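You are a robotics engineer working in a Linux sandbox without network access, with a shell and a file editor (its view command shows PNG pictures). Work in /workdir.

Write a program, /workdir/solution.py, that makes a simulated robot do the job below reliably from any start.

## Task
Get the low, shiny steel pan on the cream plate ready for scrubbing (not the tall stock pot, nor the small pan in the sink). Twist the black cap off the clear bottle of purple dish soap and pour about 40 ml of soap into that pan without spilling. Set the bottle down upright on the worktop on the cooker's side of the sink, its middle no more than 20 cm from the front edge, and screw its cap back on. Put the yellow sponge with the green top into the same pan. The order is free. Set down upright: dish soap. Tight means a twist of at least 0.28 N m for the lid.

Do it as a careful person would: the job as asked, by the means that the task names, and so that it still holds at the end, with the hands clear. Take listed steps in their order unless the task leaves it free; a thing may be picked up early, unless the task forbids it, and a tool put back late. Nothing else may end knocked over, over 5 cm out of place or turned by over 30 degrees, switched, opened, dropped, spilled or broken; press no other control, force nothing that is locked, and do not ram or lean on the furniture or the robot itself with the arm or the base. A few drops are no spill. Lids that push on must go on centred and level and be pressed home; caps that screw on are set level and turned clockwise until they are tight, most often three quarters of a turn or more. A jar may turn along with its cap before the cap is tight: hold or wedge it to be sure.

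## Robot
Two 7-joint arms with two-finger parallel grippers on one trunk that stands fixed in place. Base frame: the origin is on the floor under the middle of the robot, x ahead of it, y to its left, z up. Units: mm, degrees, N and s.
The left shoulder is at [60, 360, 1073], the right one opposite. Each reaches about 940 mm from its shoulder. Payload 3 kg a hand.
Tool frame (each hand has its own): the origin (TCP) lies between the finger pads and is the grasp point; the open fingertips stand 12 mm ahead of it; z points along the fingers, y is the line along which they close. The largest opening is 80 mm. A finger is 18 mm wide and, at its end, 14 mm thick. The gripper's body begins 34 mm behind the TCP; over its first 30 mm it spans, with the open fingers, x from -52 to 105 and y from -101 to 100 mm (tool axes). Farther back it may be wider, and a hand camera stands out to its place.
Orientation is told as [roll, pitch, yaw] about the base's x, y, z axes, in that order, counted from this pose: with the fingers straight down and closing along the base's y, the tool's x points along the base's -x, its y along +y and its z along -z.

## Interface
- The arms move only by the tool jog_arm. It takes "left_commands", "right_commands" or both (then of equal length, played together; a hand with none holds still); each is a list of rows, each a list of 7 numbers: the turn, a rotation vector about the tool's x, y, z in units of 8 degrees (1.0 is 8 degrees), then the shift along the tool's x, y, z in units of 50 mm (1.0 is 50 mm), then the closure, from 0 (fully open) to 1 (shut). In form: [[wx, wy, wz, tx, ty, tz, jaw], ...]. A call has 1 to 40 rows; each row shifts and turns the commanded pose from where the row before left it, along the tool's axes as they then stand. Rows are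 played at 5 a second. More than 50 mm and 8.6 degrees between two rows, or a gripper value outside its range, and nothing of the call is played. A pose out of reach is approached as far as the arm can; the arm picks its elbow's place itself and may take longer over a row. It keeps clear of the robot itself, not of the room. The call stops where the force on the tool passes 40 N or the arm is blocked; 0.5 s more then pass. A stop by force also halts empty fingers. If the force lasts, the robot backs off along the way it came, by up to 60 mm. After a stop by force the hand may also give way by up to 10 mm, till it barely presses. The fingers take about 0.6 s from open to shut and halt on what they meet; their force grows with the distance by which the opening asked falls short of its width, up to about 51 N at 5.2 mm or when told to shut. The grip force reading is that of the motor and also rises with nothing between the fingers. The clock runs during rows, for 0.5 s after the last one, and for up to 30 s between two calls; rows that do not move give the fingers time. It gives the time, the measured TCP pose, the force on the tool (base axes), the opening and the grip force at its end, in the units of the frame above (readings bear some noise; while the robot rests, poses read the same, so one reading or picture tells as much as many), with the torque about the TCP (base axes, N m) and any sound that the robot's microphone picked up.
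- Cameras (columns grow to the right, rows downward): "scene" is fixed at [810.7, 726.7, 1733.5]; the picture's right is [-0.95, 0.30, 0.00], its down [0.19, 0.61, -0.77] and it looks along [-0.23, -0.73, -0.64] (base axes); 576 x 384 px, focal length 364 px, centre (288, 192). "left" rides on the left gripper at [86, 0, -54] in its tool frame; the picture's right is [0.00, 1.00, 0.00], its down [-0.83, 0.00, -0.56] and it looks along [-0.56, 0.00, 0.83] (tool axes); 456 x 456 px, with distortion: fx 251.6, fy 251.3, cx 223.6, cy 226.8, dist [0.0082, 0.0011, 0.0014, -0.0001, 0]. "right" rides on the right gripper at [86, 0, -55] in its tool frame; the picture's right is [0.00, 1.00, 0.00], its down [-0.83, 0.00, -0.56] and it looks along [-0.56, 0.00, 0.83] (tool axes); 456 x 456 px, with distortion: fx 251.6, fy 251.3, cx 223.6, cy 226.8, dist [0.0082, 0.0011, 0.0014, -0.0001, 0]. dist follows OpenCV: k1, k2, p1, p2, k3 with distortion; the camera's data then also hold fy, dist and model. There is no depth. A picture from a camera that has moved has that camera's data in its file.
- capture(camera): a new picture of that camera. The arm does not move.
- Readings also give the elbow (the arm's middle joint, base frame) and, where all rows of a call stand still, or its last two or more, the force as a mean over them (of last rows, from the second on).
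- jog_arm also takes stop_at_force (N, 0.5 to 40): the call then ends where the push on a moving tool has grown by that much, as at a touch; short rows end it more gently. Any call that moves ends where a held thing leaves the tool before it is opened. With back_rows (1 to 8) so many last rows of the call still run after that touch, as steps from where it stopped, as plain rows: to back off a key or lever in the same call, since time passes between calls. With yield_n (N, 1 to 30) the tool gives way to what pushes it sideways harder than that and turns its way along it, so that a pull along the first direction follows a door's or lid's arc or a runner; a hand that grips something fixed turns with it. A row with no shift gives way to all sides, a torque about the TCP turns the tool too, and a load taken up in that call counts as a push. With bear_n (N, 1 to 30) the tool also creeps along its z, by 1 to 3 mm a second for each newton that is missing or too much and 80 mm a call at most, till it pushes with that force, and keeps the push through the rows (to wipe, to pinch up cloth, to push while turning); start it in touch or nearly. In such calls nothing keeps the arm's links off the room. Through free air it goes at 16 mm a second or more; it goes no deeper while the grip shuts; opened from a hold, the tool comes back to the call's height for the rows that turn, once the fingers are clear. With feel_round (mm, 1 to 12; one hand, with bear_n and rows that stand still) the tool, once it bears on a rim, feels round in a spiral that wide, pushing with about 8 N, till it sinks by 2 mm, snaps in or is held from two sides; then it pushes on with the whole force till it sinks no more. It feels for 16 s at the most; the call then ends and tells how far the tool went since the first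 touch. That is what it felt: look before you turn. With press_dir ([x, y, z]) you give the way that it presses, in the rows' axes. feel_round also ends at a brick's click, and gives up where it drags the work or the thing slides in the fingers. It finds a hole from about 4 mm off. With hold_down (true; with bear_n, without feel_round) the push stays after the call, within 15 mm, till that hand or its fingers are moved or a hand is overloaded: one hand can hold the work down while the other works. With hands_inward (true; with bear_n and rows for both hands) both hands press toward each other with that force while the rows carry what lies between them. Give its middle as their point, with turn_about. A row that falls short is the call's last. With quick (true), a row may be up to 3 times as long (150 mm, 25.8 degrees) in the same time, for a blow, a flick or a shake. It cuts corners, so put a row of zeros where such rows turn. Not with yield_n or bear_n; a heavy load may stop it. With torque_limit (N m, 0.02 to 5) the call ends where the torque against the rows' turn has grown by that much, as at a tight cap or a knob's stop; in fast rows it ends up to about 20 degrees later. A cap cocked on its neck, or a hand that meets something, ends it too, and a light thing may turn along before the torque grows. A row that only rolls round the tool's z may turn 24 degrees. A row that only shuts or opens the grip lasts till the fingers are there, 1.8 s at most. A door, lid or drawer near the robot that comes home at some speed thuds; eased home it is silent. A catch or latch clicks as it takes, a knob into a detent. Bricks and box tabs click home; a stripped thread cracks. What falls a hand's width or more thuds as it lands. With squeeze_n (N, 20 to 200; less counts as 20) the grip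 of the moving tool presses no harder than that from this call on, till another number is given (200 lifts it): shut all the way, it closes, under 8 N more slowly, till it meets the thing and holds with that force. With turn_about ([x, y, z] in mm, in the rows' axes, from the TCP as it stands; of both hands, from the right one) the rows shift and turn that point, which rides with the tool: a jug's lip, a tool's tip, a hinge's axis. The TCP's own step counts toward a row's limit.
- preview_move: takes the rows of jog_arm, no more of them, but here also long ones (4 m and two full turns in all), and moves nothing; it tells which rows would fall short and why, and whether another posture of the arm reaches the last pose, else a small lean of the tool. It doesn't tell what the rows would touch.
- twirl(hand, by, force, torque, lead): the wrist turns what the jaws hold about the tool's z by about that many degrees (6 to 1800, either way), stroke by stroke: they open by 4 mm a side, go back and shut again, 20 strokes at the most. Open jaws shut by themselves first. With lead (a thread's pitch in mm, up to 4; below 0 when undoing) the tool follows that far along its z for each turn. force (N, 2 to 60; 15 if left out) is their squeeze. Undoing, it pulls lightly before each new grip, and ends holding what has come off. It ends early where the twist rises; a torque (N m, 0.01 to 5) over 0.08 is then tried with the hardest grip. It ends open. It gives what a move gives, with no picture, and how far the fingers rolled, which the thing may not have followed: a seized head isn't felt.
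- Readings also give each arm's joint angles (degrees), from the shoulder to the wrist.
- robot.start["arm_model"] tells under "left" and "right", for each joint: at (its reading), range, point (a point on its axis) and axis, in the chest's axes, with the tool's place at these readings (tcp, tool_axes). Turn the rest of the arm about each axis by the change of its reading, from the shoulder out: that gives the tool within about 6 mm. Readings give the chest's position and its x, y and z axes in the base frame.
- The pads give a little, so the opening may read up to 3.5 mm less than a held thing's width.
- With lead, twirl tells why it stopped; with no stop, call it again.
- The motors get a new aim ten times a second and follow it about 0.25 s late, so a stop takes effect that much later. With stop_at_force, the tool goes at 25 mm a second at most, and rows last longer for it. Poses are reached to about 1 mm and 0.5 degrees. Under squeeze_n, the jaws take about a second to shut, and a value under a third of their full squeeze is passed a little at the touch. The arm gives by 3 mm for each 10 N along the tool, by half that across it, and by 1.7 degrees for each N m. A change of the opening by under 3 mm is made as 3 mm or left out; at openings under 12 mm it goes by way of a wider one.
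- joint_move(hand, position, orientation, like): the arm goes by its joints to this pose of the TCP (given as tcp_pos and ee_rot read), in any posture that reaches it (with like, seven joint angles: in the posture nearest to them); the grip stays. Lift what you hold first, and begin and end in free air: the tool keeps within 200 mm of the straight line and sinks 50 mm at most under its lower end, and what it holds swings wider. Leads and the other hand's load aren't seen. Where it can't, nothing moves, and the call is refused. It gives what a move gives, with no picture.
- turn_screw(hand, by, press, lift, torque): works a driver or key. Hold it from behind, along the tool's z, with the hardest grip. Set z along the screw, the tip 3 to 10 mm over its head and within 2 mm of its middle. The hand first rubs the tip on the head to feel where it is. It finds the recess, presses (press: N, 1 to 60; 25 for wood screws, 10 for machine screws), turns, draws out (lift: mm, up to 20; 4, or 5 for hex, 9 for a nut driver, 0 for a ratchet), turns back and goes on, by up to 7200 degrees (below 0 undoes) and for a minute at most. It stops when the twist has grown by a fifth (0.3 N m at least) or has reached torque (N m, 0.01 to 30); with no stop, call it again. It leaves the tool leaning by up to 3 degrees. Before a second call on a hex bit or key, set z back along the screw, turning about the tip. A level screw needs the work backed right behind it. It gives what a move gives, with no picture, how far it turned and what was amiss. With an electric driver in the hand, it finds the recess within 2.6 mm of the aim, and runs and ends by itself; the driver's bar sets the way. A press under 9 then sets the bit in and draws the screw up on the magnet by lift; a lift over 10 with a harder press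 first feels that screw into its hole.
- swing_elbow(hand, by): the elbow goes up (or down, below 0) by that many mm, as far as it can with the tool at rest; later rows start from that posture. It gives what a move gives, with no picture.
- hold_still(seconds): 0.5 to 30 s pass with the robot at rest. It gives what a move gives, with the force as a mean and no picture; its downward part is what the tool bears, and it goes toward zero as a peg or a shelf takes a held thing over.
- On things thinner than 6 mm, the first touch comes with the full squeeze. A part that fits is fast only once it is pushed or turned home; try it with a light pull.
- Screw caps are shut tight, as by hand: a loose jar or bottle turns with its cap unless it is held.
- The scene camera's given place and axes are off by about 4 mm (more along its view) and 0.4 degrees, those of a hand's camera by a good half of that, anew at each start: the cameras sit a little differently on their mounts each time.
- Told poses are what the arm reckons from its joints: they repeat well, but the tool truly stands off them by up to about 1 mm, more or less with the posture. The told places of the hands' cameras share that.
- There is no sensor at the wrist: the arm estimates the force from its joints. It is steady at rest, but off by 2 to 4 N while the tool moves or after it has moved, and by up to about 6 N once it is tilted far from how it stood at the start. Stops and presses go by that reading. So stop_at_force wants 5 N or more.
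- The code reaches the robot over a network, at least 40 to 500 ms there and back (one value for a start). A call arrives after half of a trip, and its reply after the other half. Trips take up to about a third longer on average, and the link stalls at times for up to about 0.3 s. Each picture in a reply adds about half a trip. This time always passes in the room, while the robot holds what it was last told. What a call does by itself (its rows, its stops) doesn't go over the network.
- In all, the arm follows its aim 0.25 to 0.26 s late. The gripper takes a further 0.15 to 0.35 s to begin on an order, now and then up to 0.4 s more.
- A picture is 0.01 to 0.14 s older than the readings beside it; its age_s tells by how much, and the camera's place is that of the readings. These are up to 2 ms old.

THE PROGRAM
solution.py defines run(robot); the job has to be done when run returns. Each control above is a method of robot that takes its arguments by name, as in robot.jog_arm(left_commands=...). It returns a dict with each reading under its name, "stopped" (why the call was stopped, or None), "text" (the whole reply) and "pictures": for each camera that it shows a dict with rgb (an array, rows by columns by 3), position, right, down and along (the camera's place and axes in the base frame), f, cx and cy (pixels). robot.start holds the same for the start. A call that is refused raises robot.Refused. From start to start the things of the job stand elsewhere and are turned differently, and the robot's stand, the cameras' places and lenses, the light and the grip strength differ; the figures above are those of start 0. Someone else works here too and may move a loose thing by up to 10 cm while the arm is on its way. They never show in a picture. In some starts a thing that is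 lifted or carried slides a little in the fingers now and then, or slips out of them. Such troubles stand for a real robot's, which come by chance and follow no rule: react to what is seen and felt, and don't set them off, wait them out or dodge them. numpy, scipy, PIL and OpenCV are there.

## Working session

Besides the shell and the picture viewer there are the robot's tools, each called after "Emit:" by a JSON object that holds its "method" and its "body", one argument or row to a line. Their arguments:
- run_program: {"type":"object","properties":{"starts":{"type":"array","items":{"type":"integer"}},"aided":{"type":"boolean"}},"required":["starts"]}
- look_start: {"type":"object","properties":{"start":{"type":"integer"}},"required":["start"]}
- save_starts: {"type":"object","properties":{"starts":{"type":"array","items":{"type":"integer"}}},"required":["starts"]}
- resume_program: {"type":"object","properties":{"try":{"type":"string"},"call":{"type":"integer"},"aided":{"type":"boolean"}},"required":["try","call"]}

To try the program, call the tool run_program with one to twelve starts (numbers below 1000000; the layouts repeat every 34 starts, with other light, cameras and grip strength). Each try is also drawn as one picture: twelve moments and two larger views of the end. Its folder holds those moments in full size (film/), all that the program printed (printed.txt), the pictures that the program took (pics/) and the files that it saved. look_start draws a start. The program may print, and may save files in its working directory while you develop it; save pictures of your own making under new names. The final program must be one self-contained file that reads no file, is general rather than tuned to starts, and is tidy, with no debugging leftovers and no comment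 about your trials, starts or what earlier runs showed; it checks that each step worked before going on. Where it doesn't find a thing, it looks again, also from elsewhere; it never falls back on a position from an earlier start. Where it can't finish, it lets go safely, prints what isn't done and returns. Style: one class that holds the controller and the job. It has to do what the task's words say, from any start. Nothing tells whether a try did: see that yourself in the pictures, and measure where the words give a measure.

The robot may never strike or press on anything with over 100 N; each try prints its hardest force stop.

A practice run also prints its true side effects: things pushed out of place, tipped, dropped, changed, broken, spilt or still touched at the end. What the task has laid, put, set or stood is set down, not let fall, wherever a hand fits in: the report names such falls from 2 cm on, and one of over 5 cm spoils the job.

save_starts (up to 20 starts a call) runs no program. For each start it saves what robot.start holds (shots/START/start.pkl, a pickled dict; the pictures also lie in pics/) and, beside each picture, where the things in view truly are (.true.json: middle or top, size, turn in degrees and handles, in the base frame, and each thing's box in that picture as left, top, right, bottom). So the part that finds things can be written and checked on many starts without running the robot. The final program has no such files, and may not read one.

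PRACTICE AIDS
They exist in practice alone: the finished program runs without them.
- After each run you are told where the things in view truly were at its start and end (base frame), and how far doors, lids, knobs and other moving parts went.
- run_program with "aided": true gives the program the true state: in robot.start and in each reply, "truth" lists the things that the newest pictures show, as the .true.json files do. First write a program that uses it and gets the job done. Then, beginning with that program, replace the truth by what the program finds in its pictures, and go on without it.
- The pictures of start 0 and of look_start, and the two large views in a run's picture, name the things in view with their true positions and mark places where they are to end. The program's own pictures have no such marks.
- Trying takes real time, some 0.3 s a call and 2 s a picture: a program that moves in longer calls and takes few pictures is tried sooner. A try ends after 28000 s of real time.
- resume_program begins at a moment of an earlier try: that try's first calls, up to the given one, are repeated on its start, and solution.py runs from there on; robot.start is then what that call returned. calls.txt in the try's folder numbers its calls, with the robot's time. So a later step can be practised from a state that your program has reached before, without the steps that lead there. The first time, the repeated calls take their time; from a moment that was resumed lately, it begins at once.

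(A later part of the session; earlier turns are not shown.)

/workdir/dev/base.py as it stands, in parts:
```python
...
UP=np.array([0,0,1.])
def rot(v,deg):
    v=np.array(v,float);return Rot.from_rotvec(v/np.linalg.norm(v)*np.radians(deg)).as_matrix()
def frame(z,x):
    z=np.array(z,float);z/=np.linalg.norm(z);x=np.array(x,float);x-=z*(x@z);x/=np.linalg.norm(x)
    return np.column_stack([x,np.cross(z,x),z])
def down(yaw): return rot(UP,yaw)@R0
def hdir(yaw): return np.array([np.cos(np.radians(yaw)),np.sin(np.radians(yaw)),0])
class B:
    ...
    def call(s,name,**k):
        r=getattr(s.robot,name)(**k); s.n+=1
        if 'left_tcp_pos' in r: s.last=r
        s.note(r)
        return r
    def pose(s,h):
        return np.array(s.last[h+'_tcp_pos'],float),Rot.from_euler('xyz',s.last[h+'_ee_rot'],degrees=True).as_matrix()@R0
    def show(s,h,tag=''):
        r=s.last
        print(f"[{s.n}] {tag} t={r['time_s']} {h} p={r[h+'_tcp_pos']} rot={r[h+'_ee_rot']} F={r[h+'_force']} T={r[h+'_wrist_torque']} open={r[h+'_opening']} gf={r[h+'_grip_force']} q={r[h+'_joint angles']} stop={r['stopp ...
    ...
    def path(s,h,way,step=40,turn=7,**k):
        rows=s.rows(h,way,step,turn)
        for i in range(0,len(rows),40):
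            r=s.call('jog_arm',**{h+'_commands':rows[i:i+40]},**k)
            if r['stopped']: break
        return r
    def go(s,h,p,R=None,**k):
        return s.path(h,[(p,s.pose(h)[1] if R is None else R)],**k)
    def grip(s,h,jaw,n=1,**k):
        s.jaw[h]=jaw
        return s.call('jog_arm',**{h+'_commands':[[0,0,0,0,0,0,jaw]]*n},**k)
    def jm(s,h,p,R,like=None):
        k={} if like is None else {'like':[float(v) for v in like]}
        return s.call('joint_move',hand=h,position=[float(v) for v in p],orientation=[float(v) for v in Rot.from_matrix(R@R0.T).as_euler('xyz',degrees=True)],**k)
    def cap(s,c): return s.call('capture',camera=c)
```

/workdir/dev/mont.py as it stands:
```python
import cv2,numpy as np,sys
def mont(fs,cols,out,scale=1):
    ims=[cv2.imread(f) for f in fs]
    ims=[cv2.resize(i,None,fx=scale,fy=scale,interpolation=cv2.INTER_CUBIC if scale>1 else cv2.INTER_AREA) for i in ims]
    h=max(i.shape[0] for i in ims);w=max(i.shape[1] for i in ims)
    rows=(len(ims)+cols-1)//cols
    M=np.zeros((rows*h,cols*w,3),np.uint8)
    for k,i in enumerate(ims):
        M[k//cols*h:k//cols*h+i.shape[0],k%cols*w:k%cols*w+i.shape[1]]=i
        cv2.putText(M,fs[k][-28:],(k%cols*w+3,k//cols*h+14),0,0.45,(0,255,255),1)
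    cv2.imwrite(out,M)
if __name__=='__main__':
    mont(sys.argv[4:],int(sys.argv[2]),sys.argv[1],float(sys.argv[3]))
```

View /workdir/dev/m1.png

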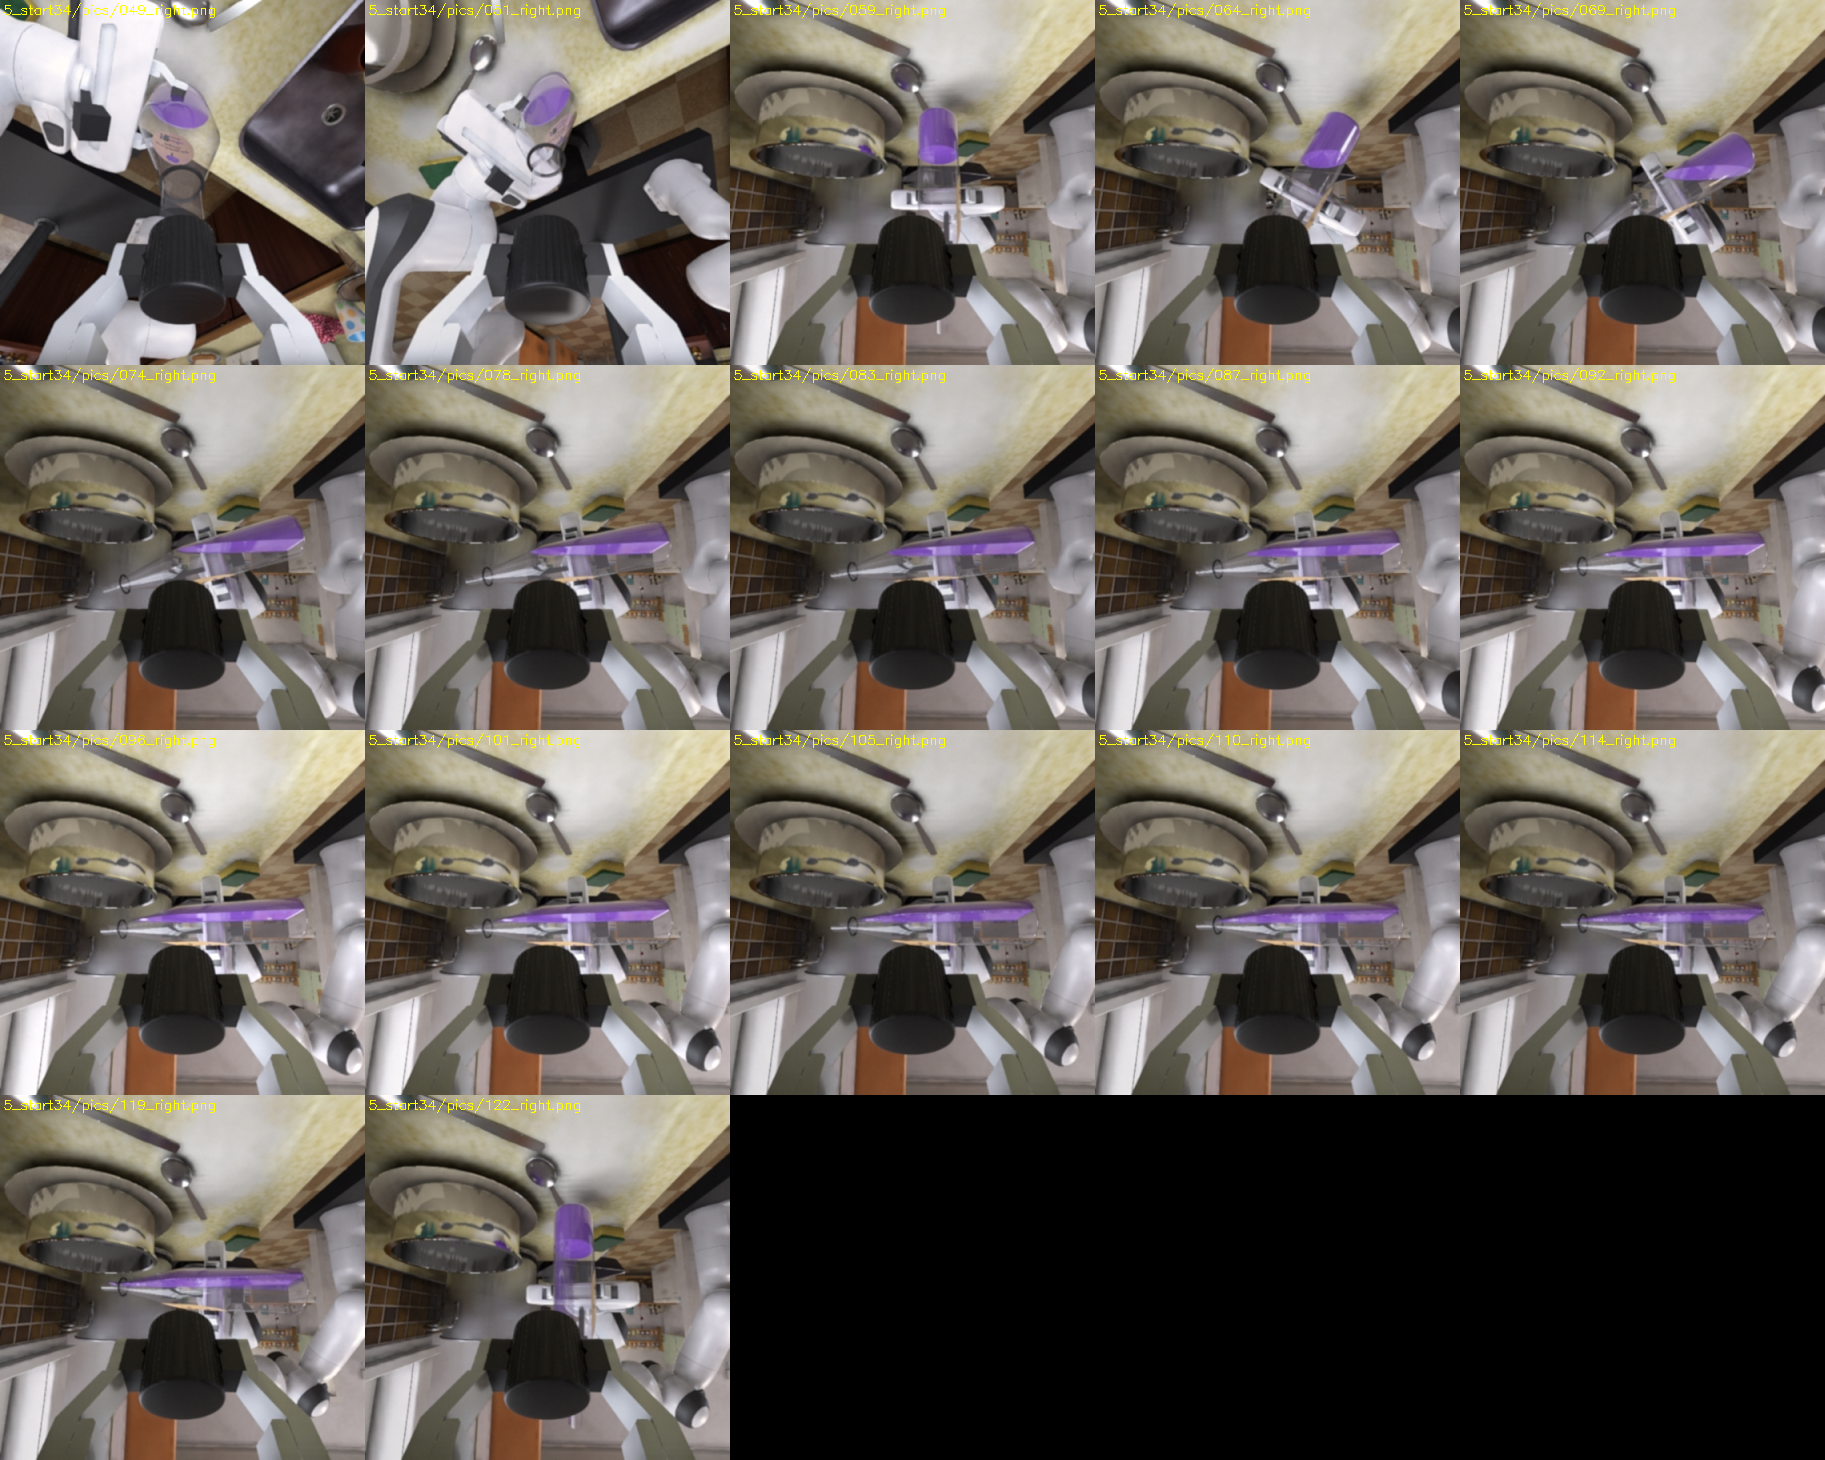

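View /workdir/dev/m2.png

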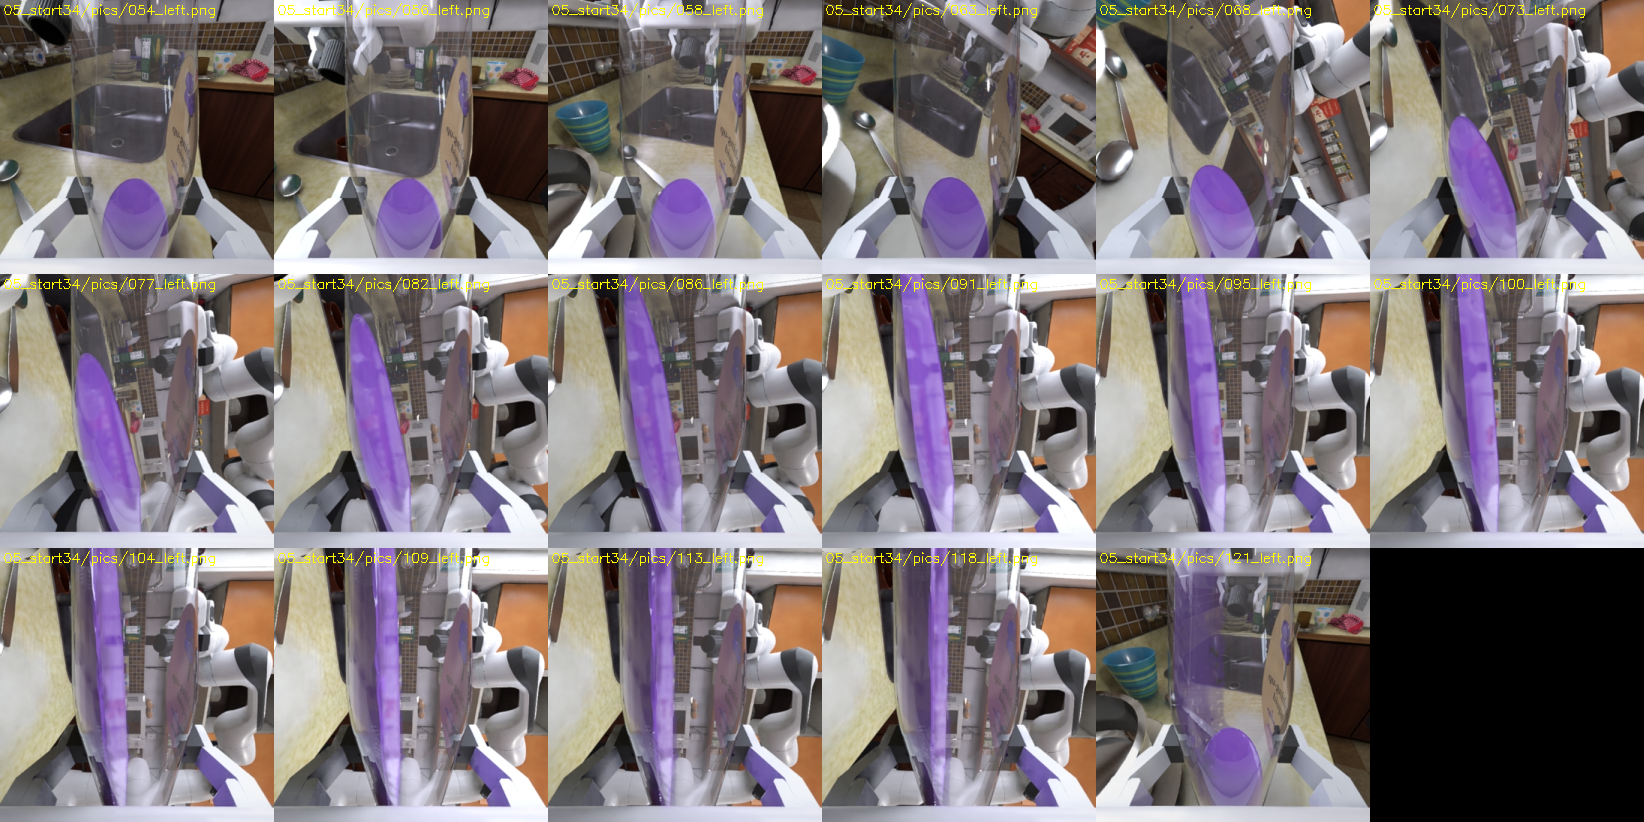

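```bash
cd /workdir/dev; grep -n "" ../runs/005_start34/calls.txt | sed -n '36,60p' | cut -d: -f2 | tr '\n' ';'; cat > e4.py <<'E'
def run(robot):
    b=B(robot); b.jaw={'left':1.,'right':1.}
    Rw=frame([0,np.sin(np.radians(38)),-np.cos(np.radians(38))],[0,-1,0])
    b.path('right',[([740,-130,1160],Rw)]); b.show('right','watch')
    pl,Rl=b.pose('left'); z=hdir(-75)
    T=np.array([593,7,1085.])
    b.go('left',T,frame(z,UP),step=20); b.show('left','over'); b.cap('left'); b.cap('right')
    for th in [92,94,95,96,97,98,99]:
        b.go('left',T,rot(z,-th)@frame(z,UP),turn=4); b.show('left',str(th))
        b.cap('right')
        r=b.call('hold_still',seconds=2); b.show('left',str(th))
        b.cap('right')
    b.go('left',T,frame(z,UP),turn=5); b.show('left','back'); b.cap('left'); b.cap('right');b.cap('scene')
    for k in range(3):
        r=b.call('hold_still',seconds=5); b.show('left',str(th)); b.cap('left')
    print(b.truth['steel pan'],b.truth['dish soap bottle'])
E
cat base.py e4.py > ../solution.py
```

```text
36 44.8 s capture;37 64.0 s twirl;38 65.8 s jog_arm;39 65.9 s capture;40 68.5 s jog_arm;41 68.6 s capture;42 72.5 s jog_arm;43 72.6 s capture;44 74.0 s jog_arm;45 74.2 s capture;46 76.2 s jog_arm;47 76.3 s capture;48 76.4 s capture;49 79.4 s jog_arm;50 81.5 s hold_still;51 81.5 s capture;52 81.7 s capture;53 84.5 s jog_arm;54 86.5 s hold_still;55 86.6 s capture;56 86.7 s capture;57 88.5 s jog_arm;58 90.7 s hold_still;59 90.7 s capture;60 90.9 s capture;
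```

Emit:
{"method": "resume_program", "body": {
  "try": "005_start34",
  "call": 46,
  "aided": true
}}

```text
start 34: the program ran to its end; ended at 132 s after 42 calls; force stops 0; side effects: dish soap is still touched; dish soap/cap is still touched; picture: runs/006_start34/film.png
truly, at the start (base frame, mm): dish soap bottle middle [580.0, -180.0, 1051.0], turned -90.0 degrees; steel pan middle [795.0, 37.0, 956.0], turned -90.0 degrees; sink bench top [560.0, 80.0, 900.0], turned -90.0 degrees; sponge middle [503.0, 159.0, 916.0]; lid middle [580.0, -180.0, 1189.0], turned -90.0 degrees
truly, at the end (base frame, mm): dish soap bottle middle [601.0, -24.0, 1114.0], turned -74.0 degrees; steel pan middle [795.0, 37.0, 956.0], turned -90.0 degrees; sponge middle [503.0, 159.0, 916.0]; lid middle [739.0, -127.0, 1157.0], turned -90.0 degrees; spoon middle [625.0, -10.0, 904.0], turned -70.0 degrees; spoon middle [728.0, -150.0, 904.0], turned -28.0 degrees; mug middle [891.0, -191.0, 953.0], turned -18.0 degrees; dinner plate middle [793.0, 34.0, 912.0], turned -90.0 degrees; cold tap middle [913.0, -450.0, 1052.0], turned to 0.0 degrees (shut 0.0, open 90.0); stock pot middle [810.0, 328.0, 1047.0], turned -46.0 degrees; dinner plate middle [795.0, 302.0, 919.0], turned -90.0 degrees; dinner plate middle [795.0, 302.0, 912.0], turned -90.0 degrees; brown jar middle [785.0, -360.0, 815.0], turned -90.0 degrees
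truly, parts that move: cold tap turns from 0 (shut) to 90 (open) degrees: 0 at the start, 0 to 0 on the way, 0 at the end; tap spout turns from -70 (shut) to 70 (open) degrees: 22 at the start, 22 to 22 on the way, 22 at the end
7] 96 t=95.8 left p=[592.8, 7.0, 1084.5] rot=[90.0, -6.0, -164.8] F=[-2.4, 0.1, -0.8] T=[0.22, 0.0, 0.44] open=56.8 gf=36.5 q=[-51.4, 64.6, 92.4, 123.0, 89.3, 12.7, 119.1] stop=None
[19] 96 t=98.5 left p=[593.1, 7.2, 1084.6] rot=[90.0, -6.0, -164.8] F=[-2.1, 0.1, -1.1] T=[0.14, -0.08, 0.31] open=56.8 gf=36.9 q=[-51.4, 64.6, 92.4, 123.0, 89.2, 12.7, 119.2] stop=None
[21] 97 t=99.4 left p=[592.4, 6.7, 1085.8] rot=[90.2, -6.9, -164.4] F=[-0.7, 0.9, -3.1] T=[-0.14, -0.1, 0.39] open=56.8 gf=36.7 q=[-51.0, 70.6, 94.7, 122.9, 86.7, 7.3, 118.9] stop=None
[23] 97 t=102.2 left p=[592.7, 7.0, 1085.7] rot=[90.2, -7.0, -164.4] F=[-1.3, 0.3, -2.3] T=[-0.09, 0.0, 0.33] open=56.8 gf=36.3 q=[-51.0, 70.6, 94.7, 122.9, 86.8, 7.4, 118.9] stop=None
[25] 98 t=103.2 left p=[592.6, 7.1, 1084.1] rot=[90.3, -7.7, -164.4] F=[-0.7, 0.0, 0.1] T=[0.15, -0.05, 0.25] open=56.8 gf=36.1 q=[-51.5, 61.6, 91.2, 122.9, 92.9, 15.4, 119.0] stop=None
[27] 98 t=105.8 left p=[592.4, 6.8, 1083.6] rot=[90.2, -7.8, -164.3] F=[-1.9, 1.4, -0.7] T=[0.05, 0.05, 0.22] open=56.8 gf=35.6 q=[-51.4, 61.7, 91.2, 122.9, 93.0, 15.3, 119.0] stop=None
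[29] 99 t=106.7 left p=[592.4, 6.8, 1083.6] rot=[90.2, -7.8, -164.3] F=[-1.9, 1.4, -0.6] T=[0.04, 0.05, 0.22] open=56.6 gf=35.7 q=[-51.4, 61.7, 91.2, 122.9, 93.0, 15.3, 119.0] stop=None
[31] 99 t=109.4 left p=[592.4, 6.8, 1083.6] rot=[90.2, -7.8, -164.3] F=[-1.8, 1.4, -0.6] T=[0.05, 0.07, 0.22] open=56.6 gf=35.4 q=[-51.4, 61.7, 91.2, 122.9, 93.0, 15.3, 119.0] stop=None
[33] back t=114.1 left p=[593.0, 6.6, 1085.0] rot=[48.6, 89.9, 153.4] F=[0.4, 0.4, 0.2] T=[0.13, -0.07, 0.2] open=54.4 gf=36.6 q=[-51.5, 56.1, 89.1, 123.1, 93.0, 20.2, 24.8] stop=None
[37] 99 t=120.0 left p=[592.7, 6.8, 1085.6] rot=[61.7, 89.9, 166.5] F=[0.0, 0.7, 0.3] T=[0.19, -0.09, 0.21] open=54.4 gf=36.6 q=[-51.6, 56.1, 89.2, 123.1, 93.1, 20.1, 24.8] stop=None
[39] 99 t=125.7 left p=[592.7, 6.7, 1085.6] rot=[61.5, 89.9, 166.3] F=[0.0, 0.7, 0.4] T=[0.19, -0.09, 0.2] open=54.4 gf=36.5 q=[-51.5, 56.1, 89.2, 123.1, 93.0, 20.1, 24.8] stop=None
[41] 99 t=131.4 left p=[592.7, 6.8, 1085.6] rot=[61.2, 89.9, 166.1] F=[0.0, 0.7, 0.4] T=[0.2, -0.09, 0.2] open=54.4 gf=36.1 q=[-51.5, 56.1, 89.2, 123.1, 93.1, 20.1, 24.8] stop=None
{'name': 'steel pan', 'centre': [795.0, 37.0, 956.0], 'size': [208.0, 203.0, 92.0], 'yaw': -90.0, 'tilt': 2, 'foot_top_z': [906.0, 1007.0]} {'name': 'dish soap bottle', 'centre': [601.0, -24.0, 1114.0], 'size': [99.0, 61.0, 303.0], 'yaw': -74.0, 'tilt': 5, 'foot_top_z': [959.0, 1269.0]}
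```

```bash
cd /workdir; d=runs/006_start34; head -9 $d/printed.txt | cut -c1-220; grep -o "^\[[0-9]*\] [a-z0-9]* t=[0-9.]* left\|open=[0-9.]* gf=[0-9.]*" runs/005_start34/printed.txt | tr '\n' ' '; python3 dev/mont.py dev/m1.png 5 0.85 $(ls $d/pics/*_right.png | tail -15); python3 dev/mont.py dev/m2.png 6 0.6 $(ls $d/pics/*_left.png | head -20)
```

```text
[1] watch t=77.6 right p=[739.7, -129.7, 1159.5] rot=[0.4, -37.9, 90.0] F=[0.5, -0.6, 0.4] T=[0.28, 0.17, 0.09] open=32.4 gf=43.6 q=[9.6, 25.2, 0.4, 77.0, 38.8, 74.7, -89.8] stop=None
[2] over t=78.6 left p=[592.5, 6.9, 1084.2] rot=[-18.7, 90.0, 86.4] F=[-2.2, 2.0, -4.3] T=[-0.08, -0.1, 0.28] open=58.4 gf=43.8 q=[13.0, 9.2, 8.8, 126.6, 117.3, 64.3, 37.4] stop=None
[5] 92 t=84.9 left p=[592.5, 7.2, 1085.1] rot=[90.1, -1.5, -165.0] F=[-1.7, 0.7, -0.4] T=[0.28, -0.17, 0.27] open=56.8 gf=36.9 q=[-49.8, 38.2, 81.0, 124.0, 102.1, 35.8, 118.6] stop=None
[7] 92 t=87.6 left p=[593.2, 7.6, 1084.9] rot=[90.1, -1.6, -165.0] F=[-2.3, 0.8, -1.4] T=[0.17, -0.03, 0.24] open=56.8 gf=36.6 q=[-49.7, 38.2, 80.9, 124.0, 102.0, 35.9, 118.8] stop=None
[9] 94 t=88.6 left p=[592.5, 7.0, 1084.8] rot=[90.1, -4.1, -164.7] F=[-1.9, 0.4, -0.9] T=[0.16, 0.03, 0.39] open=56.8 gf=36.8 q=[-51.4, 50.0, 86.7, 123.4, 97.6, 25.4, 118.0] stop=None
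[11] 94 t=91.3 left p=[592.2, 6.6, 1085.0] rot=[90.1, -4.1, -164.7] F=[-1.6, 1.1, -0.5] T=[0.29, 0.07, 0.42] open=56.8 gf=36.2 q=[-51.4, 50.0, 86.7, 123.4, 97.7, 25.4, 118.0] stop=None
[13] 95 t=92.2 left p=[592.9, 7.0, 1085.4] rot=[90.0, -4.6, -165.2] F=[-0.6, 1.9, -3.1] T=[0.0, -0.2, 0.16] open=56.8 gf=36.5 q=[-51.6, 61.1, 91.1, 123.0, 90.2, 15.9, 118.9] stop=None
[15] 95 t=94.9 left p=[593.2, 7.4, 1085.3] rot=[90.0, -4.6, -165.2] F=[-0.5, 1.0, -3.7] T=[-0.12, -0.08, 0.13] open=56.8 gf=37.0 q=[-51.6, 61.0, 91.1, 123.0, 90.2, 16.0, 118.9] stop=None
[17] 96 t=95.8 left p=[592.8, 7.0, 1084.5] rot=[90.0, -6.0, -164.8] F=[-2.4, 0.1, -0.8] T=[0.22, 0.0, 0.44] open=56.8 gf=36.5 q=[-51.4, 64.6, 92.4, 123.0, 89.3, 12.7, 119.1] stop=None
open=32.4 gf=44.0 open=32.4 gf=43.9 [7] lift t=74.0 left open=58.4 gf=43.8 [9] over t=76.2 left open=58.4 gf=43.6 [13] 30 t=81.5 left open=58.4 gf=43.6 [17] 60 t=86.5 left open=58.4 gf=43.9 [21] 75 t=90.7 left open=58.4 gf=44.3 [25] 80 t=94.0 left open=58.4 gf=43.0 [29] 83 t=97.0 left open=58.4 gf=43.9 [33] 85 t=100.1 left open=58.4 gf=43.7 [37] 87 t=103.4 left open=58.4 gf=43.8 [41] 88 t=106.4 left open=58.4 gf=43.6 [45] 89 t=109.5 left open=58.4 gf=43.8 [49] 90 t=112.6 left open=58.4 gf=43.4 [53] 91 t=115.7 left open=58.4 gf=43.3 [57] 92 t=118.8 left open=58.4 gf=43.7 [61] 93 t=121.8 left open=58.4 gf=43.6 [64] back t=126.4 left open=58.4 gf=43.7 
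```

View /workdir/dev/m1.png

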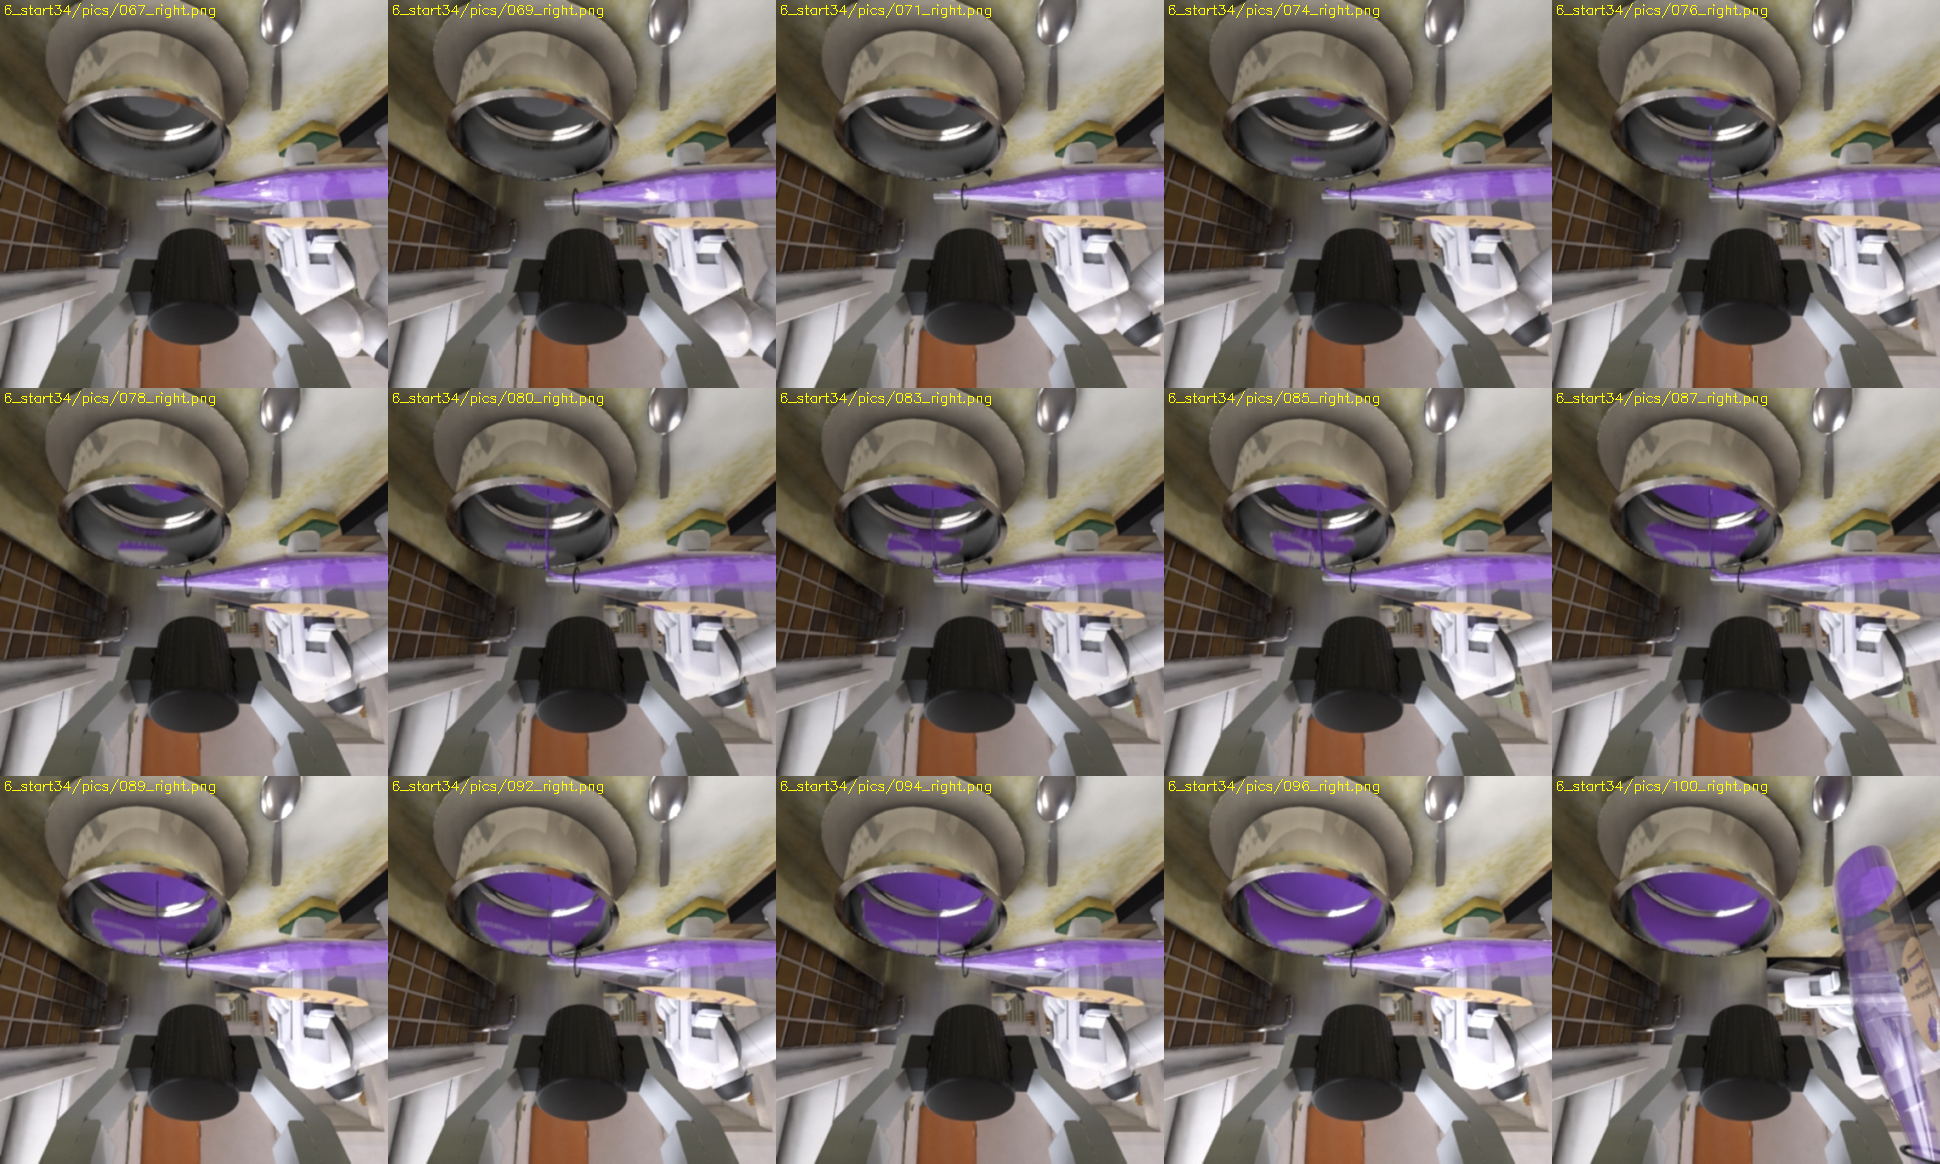

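View /workdir/dev/m2.png

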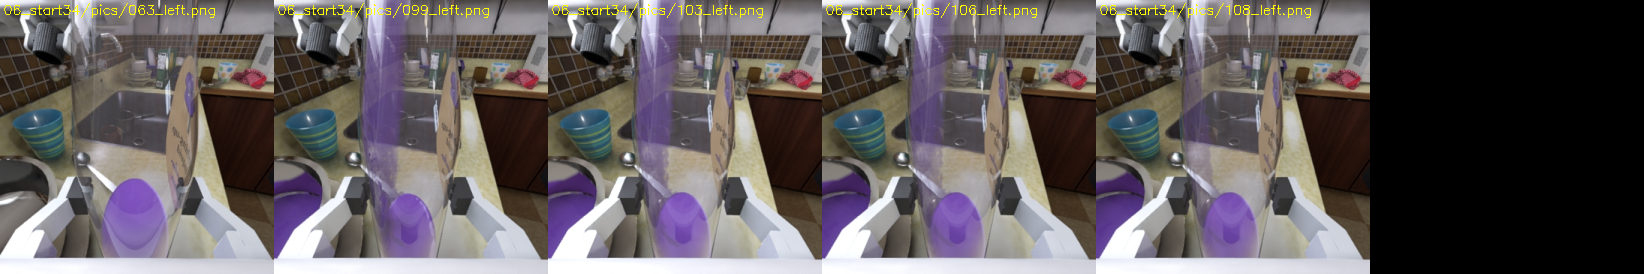

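```bash
cd /workdir/dev; cat > e5.py <<'E'
def run(robot):
    b=B(robot); t0=time.time()
    c=np.array([580.,-180,1189])
    b.go('right',c+[0,0,40],down(0)); b.go('right',c+[0,0,1],down(0),step=10)
    b.grip('right',1)
    b.path('right',[(c+[0,0,16],down(0)),([535,-130,1205],down(15))],step=15)
    b.go('right',[535,-130,1189],down(15),step=5); b.show('right','down')
    z=hdir(-75);R=frame(z,-UP);g=np.array([535,-130,900.])
    b.jm('left',g-130*z+[0,0,190],R,like=[10,28,20,115,125,60,-150]); b.show('left','pre')
    for h in [120,145,170,190,210,230]:
        b.path('left',[(g-130*0*z-40*z+[0,0,h],R)],step=20)
        b.go('left',g+[0,0,h]+5*z,R,step=3,stop_at_force=5); 
        p,_=b.pose('left'); print(h,'palm',(g-p)@z,b.last['left_force'],b.last['stopped'] is not None, b.truth['dish soap bottle']['centre'],b.truth['dish soap bottle']['tilt'])
        b.grip('left',1); print('   open',b.last['left_opening'],b.last['left_grip_force'])
        if h in(145,190): b.cap('left')
        b.grip('left',0)
        b.go('left',g-30*z+[0,0,h],R)
    print(time.time()-t0,b.last['time_s'])
E
cat base.py e5.py > ../solution.py
```

```text
(no output)
```

Emit:
{"method": "run_program", "body": {
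  "starts": [68,102,136,170],
  "aided": true
}}

```text
start 68: the program ran to its end; ended at 66 s after 38 calls; force stops 0; side effects: dish soap/cap is still touched; picture: runs/007_start68/film.png
truly, at the start (base frame, mm): dish soap bottle middle [580.0, -180.0, 1051.0], turned -90.0 degrees; steel pan middle [795.0, 37.0, 956.0], turned -90.0 degrees; sink bench top [560.0, 80.0, 900.0], turned -90.0 degrees; sponge middle [503.0, 159.0, 916.0]; lid middle [580.0, -180.0, 1189.0], turned -90.0 degrees
truly, at the end (base frame, mm): dish soap bottle middle [539.0, -142.0, 1053.0], turned -75.0 degrees; steel pan middle [795.0, 37.0, 956.0], turned -90.0 degrees; lid middle [538.0, -135.0, 1191.0], turned -75.0 degrees; spoon middle [625.0, -10.0, 904.0], turned -70.0 degrees; spoon middle [728.0, -150.0, 904.0], turned -28.0 degrees; dinner plate middle [793.0, 34.0, 912.0], turned -90.0 degrees; mug middle [891.0, -191.0, 953.0], turned -18.0 degrees
[5] down t=8.3 right p=[535.2, -129.4, 1189.9] rot=[0.0, 0.2, 15.1] F=[-0.1, 0.7, -1.0] T=[-0.03, 0.02, 0.04] open=33.0 gf=45.3 q=[10.5, -6.4, 14.5, 108.2, 1.7, 78.2, 9.5] stop=None
[6] pre t=13.3 left p=[501.4, -4.1, 1089.5] rot=[-53.8, -90.0, -21.1] F=[0.2, 1.0, -2.8] T=[-0.23, -0.06, -0.12] open=80.0 gf=0.0 q=[29.7, -3.1, -2.2, 141.1, 124.3, 63.0, -146.5] stop=None
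120 palm 13.790573885699727 [2.4, 1.1, -2.2] True [536.0, -131.0, 1052.0] 1
   open 59.1 44.8
145 palm 9.121312979589842 [-0.1, 1.2, -3.5] True [537.0, -136.0, 1053.0] 2
   open 59.1 45.2
170 palm 5.121265116470221 [0.7, 0.1, -1.6] True [538.0, -140.0, 1053.0] 2
   open 59.5 45.2
190 palm -1.1022703842524297 [2.1, 0.2, -2.6] True [539.0, -142.0, 1053.0] 3
   open 53.2 45.2
210 palm -5.514570482397928 [0.9, 0.8, -3.3] False [539.0, -142.0, 1053.0] 3
   open 45.4 44.3
230 palm -4.136392421082996 [0.8, 1.5, -2.7] False [539.0, -142.0, 1053.0] 3
   open 37.4 45.2
134.2207226753235 65.5

start 102: the program ran to its end; ended at 70 s after 38 calls; force stops 0; side effects: dish soap/cap is still touched; picture: runs/007_start102/film.png
truly, at the start (base frame, mm): dish soap bottle middle [580.0, -180.0, 1051.0], turned -90.0 degrees; steel pan middle [795.0, 37.0, 956.0], turned -90.0 degrees; sink bench top [560.0, 80.0, 900.0], turned -90.0 degrees; sponge middle [503.0, 159.0, 916.0]; lid middle [580.0, -180.0, 1189.0], turned -90.0 degrees; stock pot middle [810.0, 328.0, 1047.0], turned -46.0 degrees
truly, at the end (base frame, mm): dish soap bottle middle [538.0, -141.0, 1053.0], turned -75.0 degrees; steel pan middle [795.0, 37.0, 956.0], turned -90.0 degrees; sink bench top [560.0, 80.0, 900.0], turned -90.0 degrees; sponge middle [503.0, 159.0, 916.0]; lid middle [537.0, -135.0, 1191.0], turned -75.0 degrees; spoon middle [625.0, -10.0, 904.0], turned -70.0 degrees; spoon middle [728.0, -150.0, 904.0], turned -28.0 degrees; dinner plate middle [793.0, 34.0, 912.0], turned -90.0 degrees; mug middle [891.0, -191.0, 953.0], turned -18.0 degrees
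[5] down t=8.8 right p=[535.1, -129.4, 1190.0] rot=[-0.1, 0.0, 14.8] F=[0.7, -0.5, 2.3] T=[-0.08, 0.1, 0.07] open=33.0 gf=44.8 q=[13.4, -6.4, 11.8, 108.3, 1.3, 78.0, 10.1] stop=None
[6] pre t=13.6 left p=[501.3, -4.7, 1089.3] rot=[114.4, -90.0, 170.7] F=[0.2, -0.2, -0.6] T=[-0.02, 0.16, 0.24] open=79.9 gf=0.1 q=[20.3, -3.0, 7.2, 141.1, 124.6, 63.4, -146.4] stop=None
120 palm 14.287406869668478 [-0.7, 0.1, -2.4] True [536.0, -131.0, 1052.0] 0
   open 59.2 45.0
145 palm 12.077789302889665 [-0.1, 2.3, -1.8] True [537.0, -134.0, 1053.0] 1
   open 59.2 44.6
170 palm 6.195795359074231 [0.3, 1.1, -1.5] True [538.0, -138.0, 1053.0] 2
   open 59.2 44.5
190 palm -0.348476592319321 [-0.4, 2.0, -2.1] True [539.0, -141.0, 1053.0] 2
   open 52.7 45.0
210 palm -4.308772480104523 [-0.7, 1.5, -2.4] False [539.0, -141.0, 1053.0] 2
   open 45.2 43.9
230 palm -4.341589420026855 [-0.1, 0.2, -1.5] False [538.0, -141.0, 1053.0] 2
   open 37.7 45.6
143.73732471466064 70.0

start 136: the program ran to its end; ended at 70 s after 38 calls; force stops 0; side effects: dish soap/cap is still touched; picture: runs/007_start136/film.png
truly, at the start (base frame, mm): dish soap bottle middle [580.0, -180.0, 1051.0], turned -90.0 degrees; steel pan middle [795.0, 37.0, 956.0], turned -90.0 degrees; sink bench top [560.0, 80.0, 900.0], turned -90.0 degrees; sponge middle [503.0, 159.0, 916.0]; lid middle [580.0, -180.0, 1189.0], turned -90.0 degrees
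truly, at the end (base frame, mm): dish soap bottle middle [540.0, -146.0, 1054.0], turned -75.0 degrees; steel pan middle [795.0, 37.0, 956.0], turned -90.0 degrees; lid middle [537.0, -138.0, 1191.0], turned -75.0 degrees; spoon middle [625.0, -10.0, 904.0], turned -70.0 degrees; spoon middle [728.0, -150.0, 904.0], turned -28.0 degrees; dinner plate middle [793.0, 34.0, 912.0], turned -90.0 degrees; mug middle [891.0, -191.0, 953.0], turned -18.0 degrees
truly, parts that move: cold tap turns from 0 (shut) to 90 (open) degrees: 0 at the start, 0 to 0 on the way, 0 at the end
[5] down t=8.1 right p=[534.5, -130.0, 1190.1] rot=[-0.1, 0.0, 15.2] F=[-1.5, -1.0, 0.5] T=[0.17, 0.04, 0.3] open=33.1 gf=39.3 q=[11.8, -6.7, 13.3, 108.5, 1.4, 78.0, 9.5] stop=None
[6] pre t=13.1 left p=[501.4, -4.5, 1089.6] rot=[-77.5, -90.0, 2.5] F=[-0.2, -0.8, -2.0] T=[-0.18, -0.02, 0.28] open=80.0 gf=0.1 q=[24.4, -3.0, 3.0, 141.0, 124.3, 63.2, -146.2] stop=None
120 palm 9.802537856266133 [0.7, -1.5, -2.5] True [536.0, -135.0, 1052.0] 1
   open 59.2 39.9
145 palm 5.37822592443458 [-0.5, -0.8, -2.4] True [538.0, -140.0, 1053.0] 2
   open 59.3 39.2
170 palm 1.6161920001811472 [0.0, 0.0, -2.7] True [539.0, -143.0, 1053.0] 3
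   open 59.7 39.4
190 palm -5.521505517810029 [-1.8, 0.1, -2.3] True [540.0, -146.0, 1053.0] 4
   open 53.0 40.1
210 palm -5.7715312903623 [-0.6, -1.6, -3.2] False [540.0, -146.0, 1054.0] 3
   open 45.7 40.1
230 palm -5.250674639021482 [-0.2, -1.0, -3.3] False [540.0, -146.0, 1054.0] 3
   open 38.1 39.4
145.3962960243225 70.1

start 170: the program ran to its end; ended at 69 s after 38 calls; force stops 0; side effects: dish soap/cap is still touched; picture: runs/007_start170/film.png
truly, at the start (base frame, mm): dish soap bottle middle [580.0, -180.0, 1051.0], turned -90.0 degrees; steel pan middle [795.0, 37.0, 956.0], turned -90.0 degrees; sink bench top [560.0, 80.0, 900.0], turned -90.0 degrees; sponge middle [503.0, 159.0, 916.0]; lid middle [580.0, -180.0, 1189.0], turned -90.0 degrees
truly, at the end (base frame, mm): dish soap bottle middle [539.0, -140.0, 1053.0], turned -76.0 degrees; steel pan middle [795.0, 37.0, 956.0], turned -90.0 degrees; sink bench top [560.0, 80.0, 900.0], turned -90.0 degrees; sponge middle [503.0, 159.0, 916.0]; lid middle [537.0, -134.0, 1191.0], turned -76.0 degrees; spoon middle [625.0, -10.0, 904.0], turned -70.0 degrees; spoon middle [728.0, -150.0, 904.0], turned -28.0 degrees; dinner plate middle [793.0, 34.0, 912.0], turned -90.0 degrees; mug middle [891.0, -191.0, 953.0], turned -18.0 degrees
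truly, parts that move: cold tap turns from 0 (shut) to 90 (open) degrees: 0 at the start, 0 to 0 on the way, 0 at the end
[5] down t=8.8 right p=[535.3, -129.6, 1189.2] rot=[0.0, -0.1, 14.9] F=[-0.1, -1.6, -3.2] T=[0.1, 0.12, 0.03] open=33.0 gf=45.6 q=[14.1, -6.5, 11.2, 108.5, 1.2, 77.8, 10.0] stop=None
[6] pre t=13.7 left p=[501.0, -4.0, 1089.2] rot=[-94.6, -90.0, 19.7] F=[-4.4, -0.3, 2.3] T=[0.29, 0.23, 0.36] open=80.0 gf=0.1 q=[23.9, -3.1, 3.6, 141.2, 124.4, 63.2, -146.3] stop=None
120 palm 9.894053640621093 [-5.1, 0.3, 1.0] True [537.0, -134.0, 1052.0] 1
   open 59.2 45.7
145 palm 7.524067848506852 [-5.3, 0.7, 1.5] True [538.0, -137.0, 1053.0] 2
   open 59.2 46.1
170 palm 4.470998942578129 [-4.8, 1.1, 3.1] True [539.0, -140.0, 1053.0] 2
   open 59.6 46.2
190 palm -1.7973653317529235 [-4.9, 0.9, 0.9] True [540.0, -141.0, 1053.0] 3
   open 52.7 46.3
210 palm -5.262686472707508 [-4.6, 0.3, 1.3] False [540.0, -141.0, 1053.0] 3
   open 45.6 46.0
230 palm -5.312592044589875 [-6.0, 0.7, 1.1] False [540.0, -141.0, 1053.0] 3
   open 37.6 46.2
141.57425212860107 68.6
```

```bash
cd /workdir/dev; cat > e6.py <<'E'
import warnings; warnings.simplefilter('ignore')
class J(B):
    held={}
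    def call(s,name,**k):
        r=B.call(s,name,**k)
        for h,n in s.held.items():
            t=s.truth[n];p,R=s.pose(h);v=R.T@(np.array(t['centre'])-p); o=s.last[h+'_opening']
            v=np.r_[v,o,s.last[h+'_grip_force']/4]
            if n not in s.prev or np.abs(v-s.prev[n]).max()>1.3:
                print(f"   <{s.n} {name} t={s.last['time_s']}> {n[:6]} in {h}: {v[:3]} open {o} gf {s.last[h+'_grip_force']} tilt {t.get('tilt')} z {t['centre'][2]} stop={r.get('stopped')}"); s.prev[n]=v
        return r
def run(robot):
    b=J(robot); b.prev={}; t0=time.time(); T=b.truth
    K=np.array(T['sink bench']['top'])-[560,80,900]
    for k in range(2):
        c=np.array(T['lid']['centre']); dy=(-75-T['lid']['yaw']+90)%180-90
        b.go('right',c+[0,0,[90,40][k]],down(15-dy))
    c=np.array(T['lid']['centre'])
    b.go('right',c+[0,0,1],step=10)
    b.grip('right',1); b.held={'right':'lid'}
    W=np.array([535,-160,900.])+K
    b.path('right',[(c+[0,0,16],down(15-dy)),(W+[0,0,305],down(15))],step=15)
    b.go('right',W+[0,0,289],down(15),step=5); b.show('right','down')
    b.held={}
    b.grip('right',.4)
    z=hdir(-75);R=frame(z,-UP);g=np.array(T['dish soap bottle']['centre']);g[2]=1040
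    b.jm('left',g-120*z+[0,0,50],R,like=[20,10,10,130,125,60,-150])
    b.path('left',[(g-110*z,R),(g-35*z,R)],step=25);b.go('left',g-17*z,R,step=6)
    b.grip('left',1); b.held={'left':'dish soap bottle'}; pl,Rl=b.pose('left')
    b.go('right',np.array(T['lid']['centre'])+[0,0,2],down(15))
    r=b.call('twirl',hand='right',by=-720,lead=-4,force=45); b.show('right','twirl'); print(r['text'][-90:].split('\n')); b.jaw['right']=1.
    b.held['right']='lid'
    pr,Rr=b.pose('right')
    b.go('right',pr+[0,0,40],step=8); b.go('right',pr+[0,0,45],down(15)); 
    Rw=frame([0,np.sin(np.radians(38)),-np.cos(np.radians(38))],[0,-1,0])
    P=np.array(T['steel pan']['centre'])
    b.path('right',[(pr+[30,-90,50],down(60)),([P[0]-110,P[1]-260,1230],Rw)])
    mouth=np.array([P[0]-15,P[1],1075.]); Tp=mouth-163*hdir(15)-17*z
    b.go('left',pl+[0,0,35],step=10)
    b.go('left',Tp,R,step=20)
    for rep in range(2):
        for th in list(range(10,90,10))+[88]+list(range(80,-1,-10)):
            b.go('left',Tp,rot(z,-th)@R,turn=5)
        b.show('left','cycle')
    b.go('left',pl+[0,0,35],R,step=20)
    b.go('left',pl+[0,0,0],R,step=8); b.show('left','down')
    b.path('right',[(pr+[30,-90,50],down(60)),(pr+[0,0,45],down(15))])
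    c=np.array(T['dish soap bottle']['centre']); print('bottle',T['dish soap bottle'])
    b.go('right',pr+[0,0,30],down(15));
    b.go('right',pr+[0,0,-12],down(15),step=3,stop_at_force=6); b.show('right','seat'); print(pr,T['lid'])
    b.held={}
    r=b.call('twirl',hand='right',by=720,lead=4,force=30,torque=0.42); b.show('right','twirl'); print(r['text'][-150:].split('\n'),T['lid']); 
    print(time.time()-t0,b.last['time_s'])
E
cat base.py e6.py > ../solution.py
```

```text
(no output)
```

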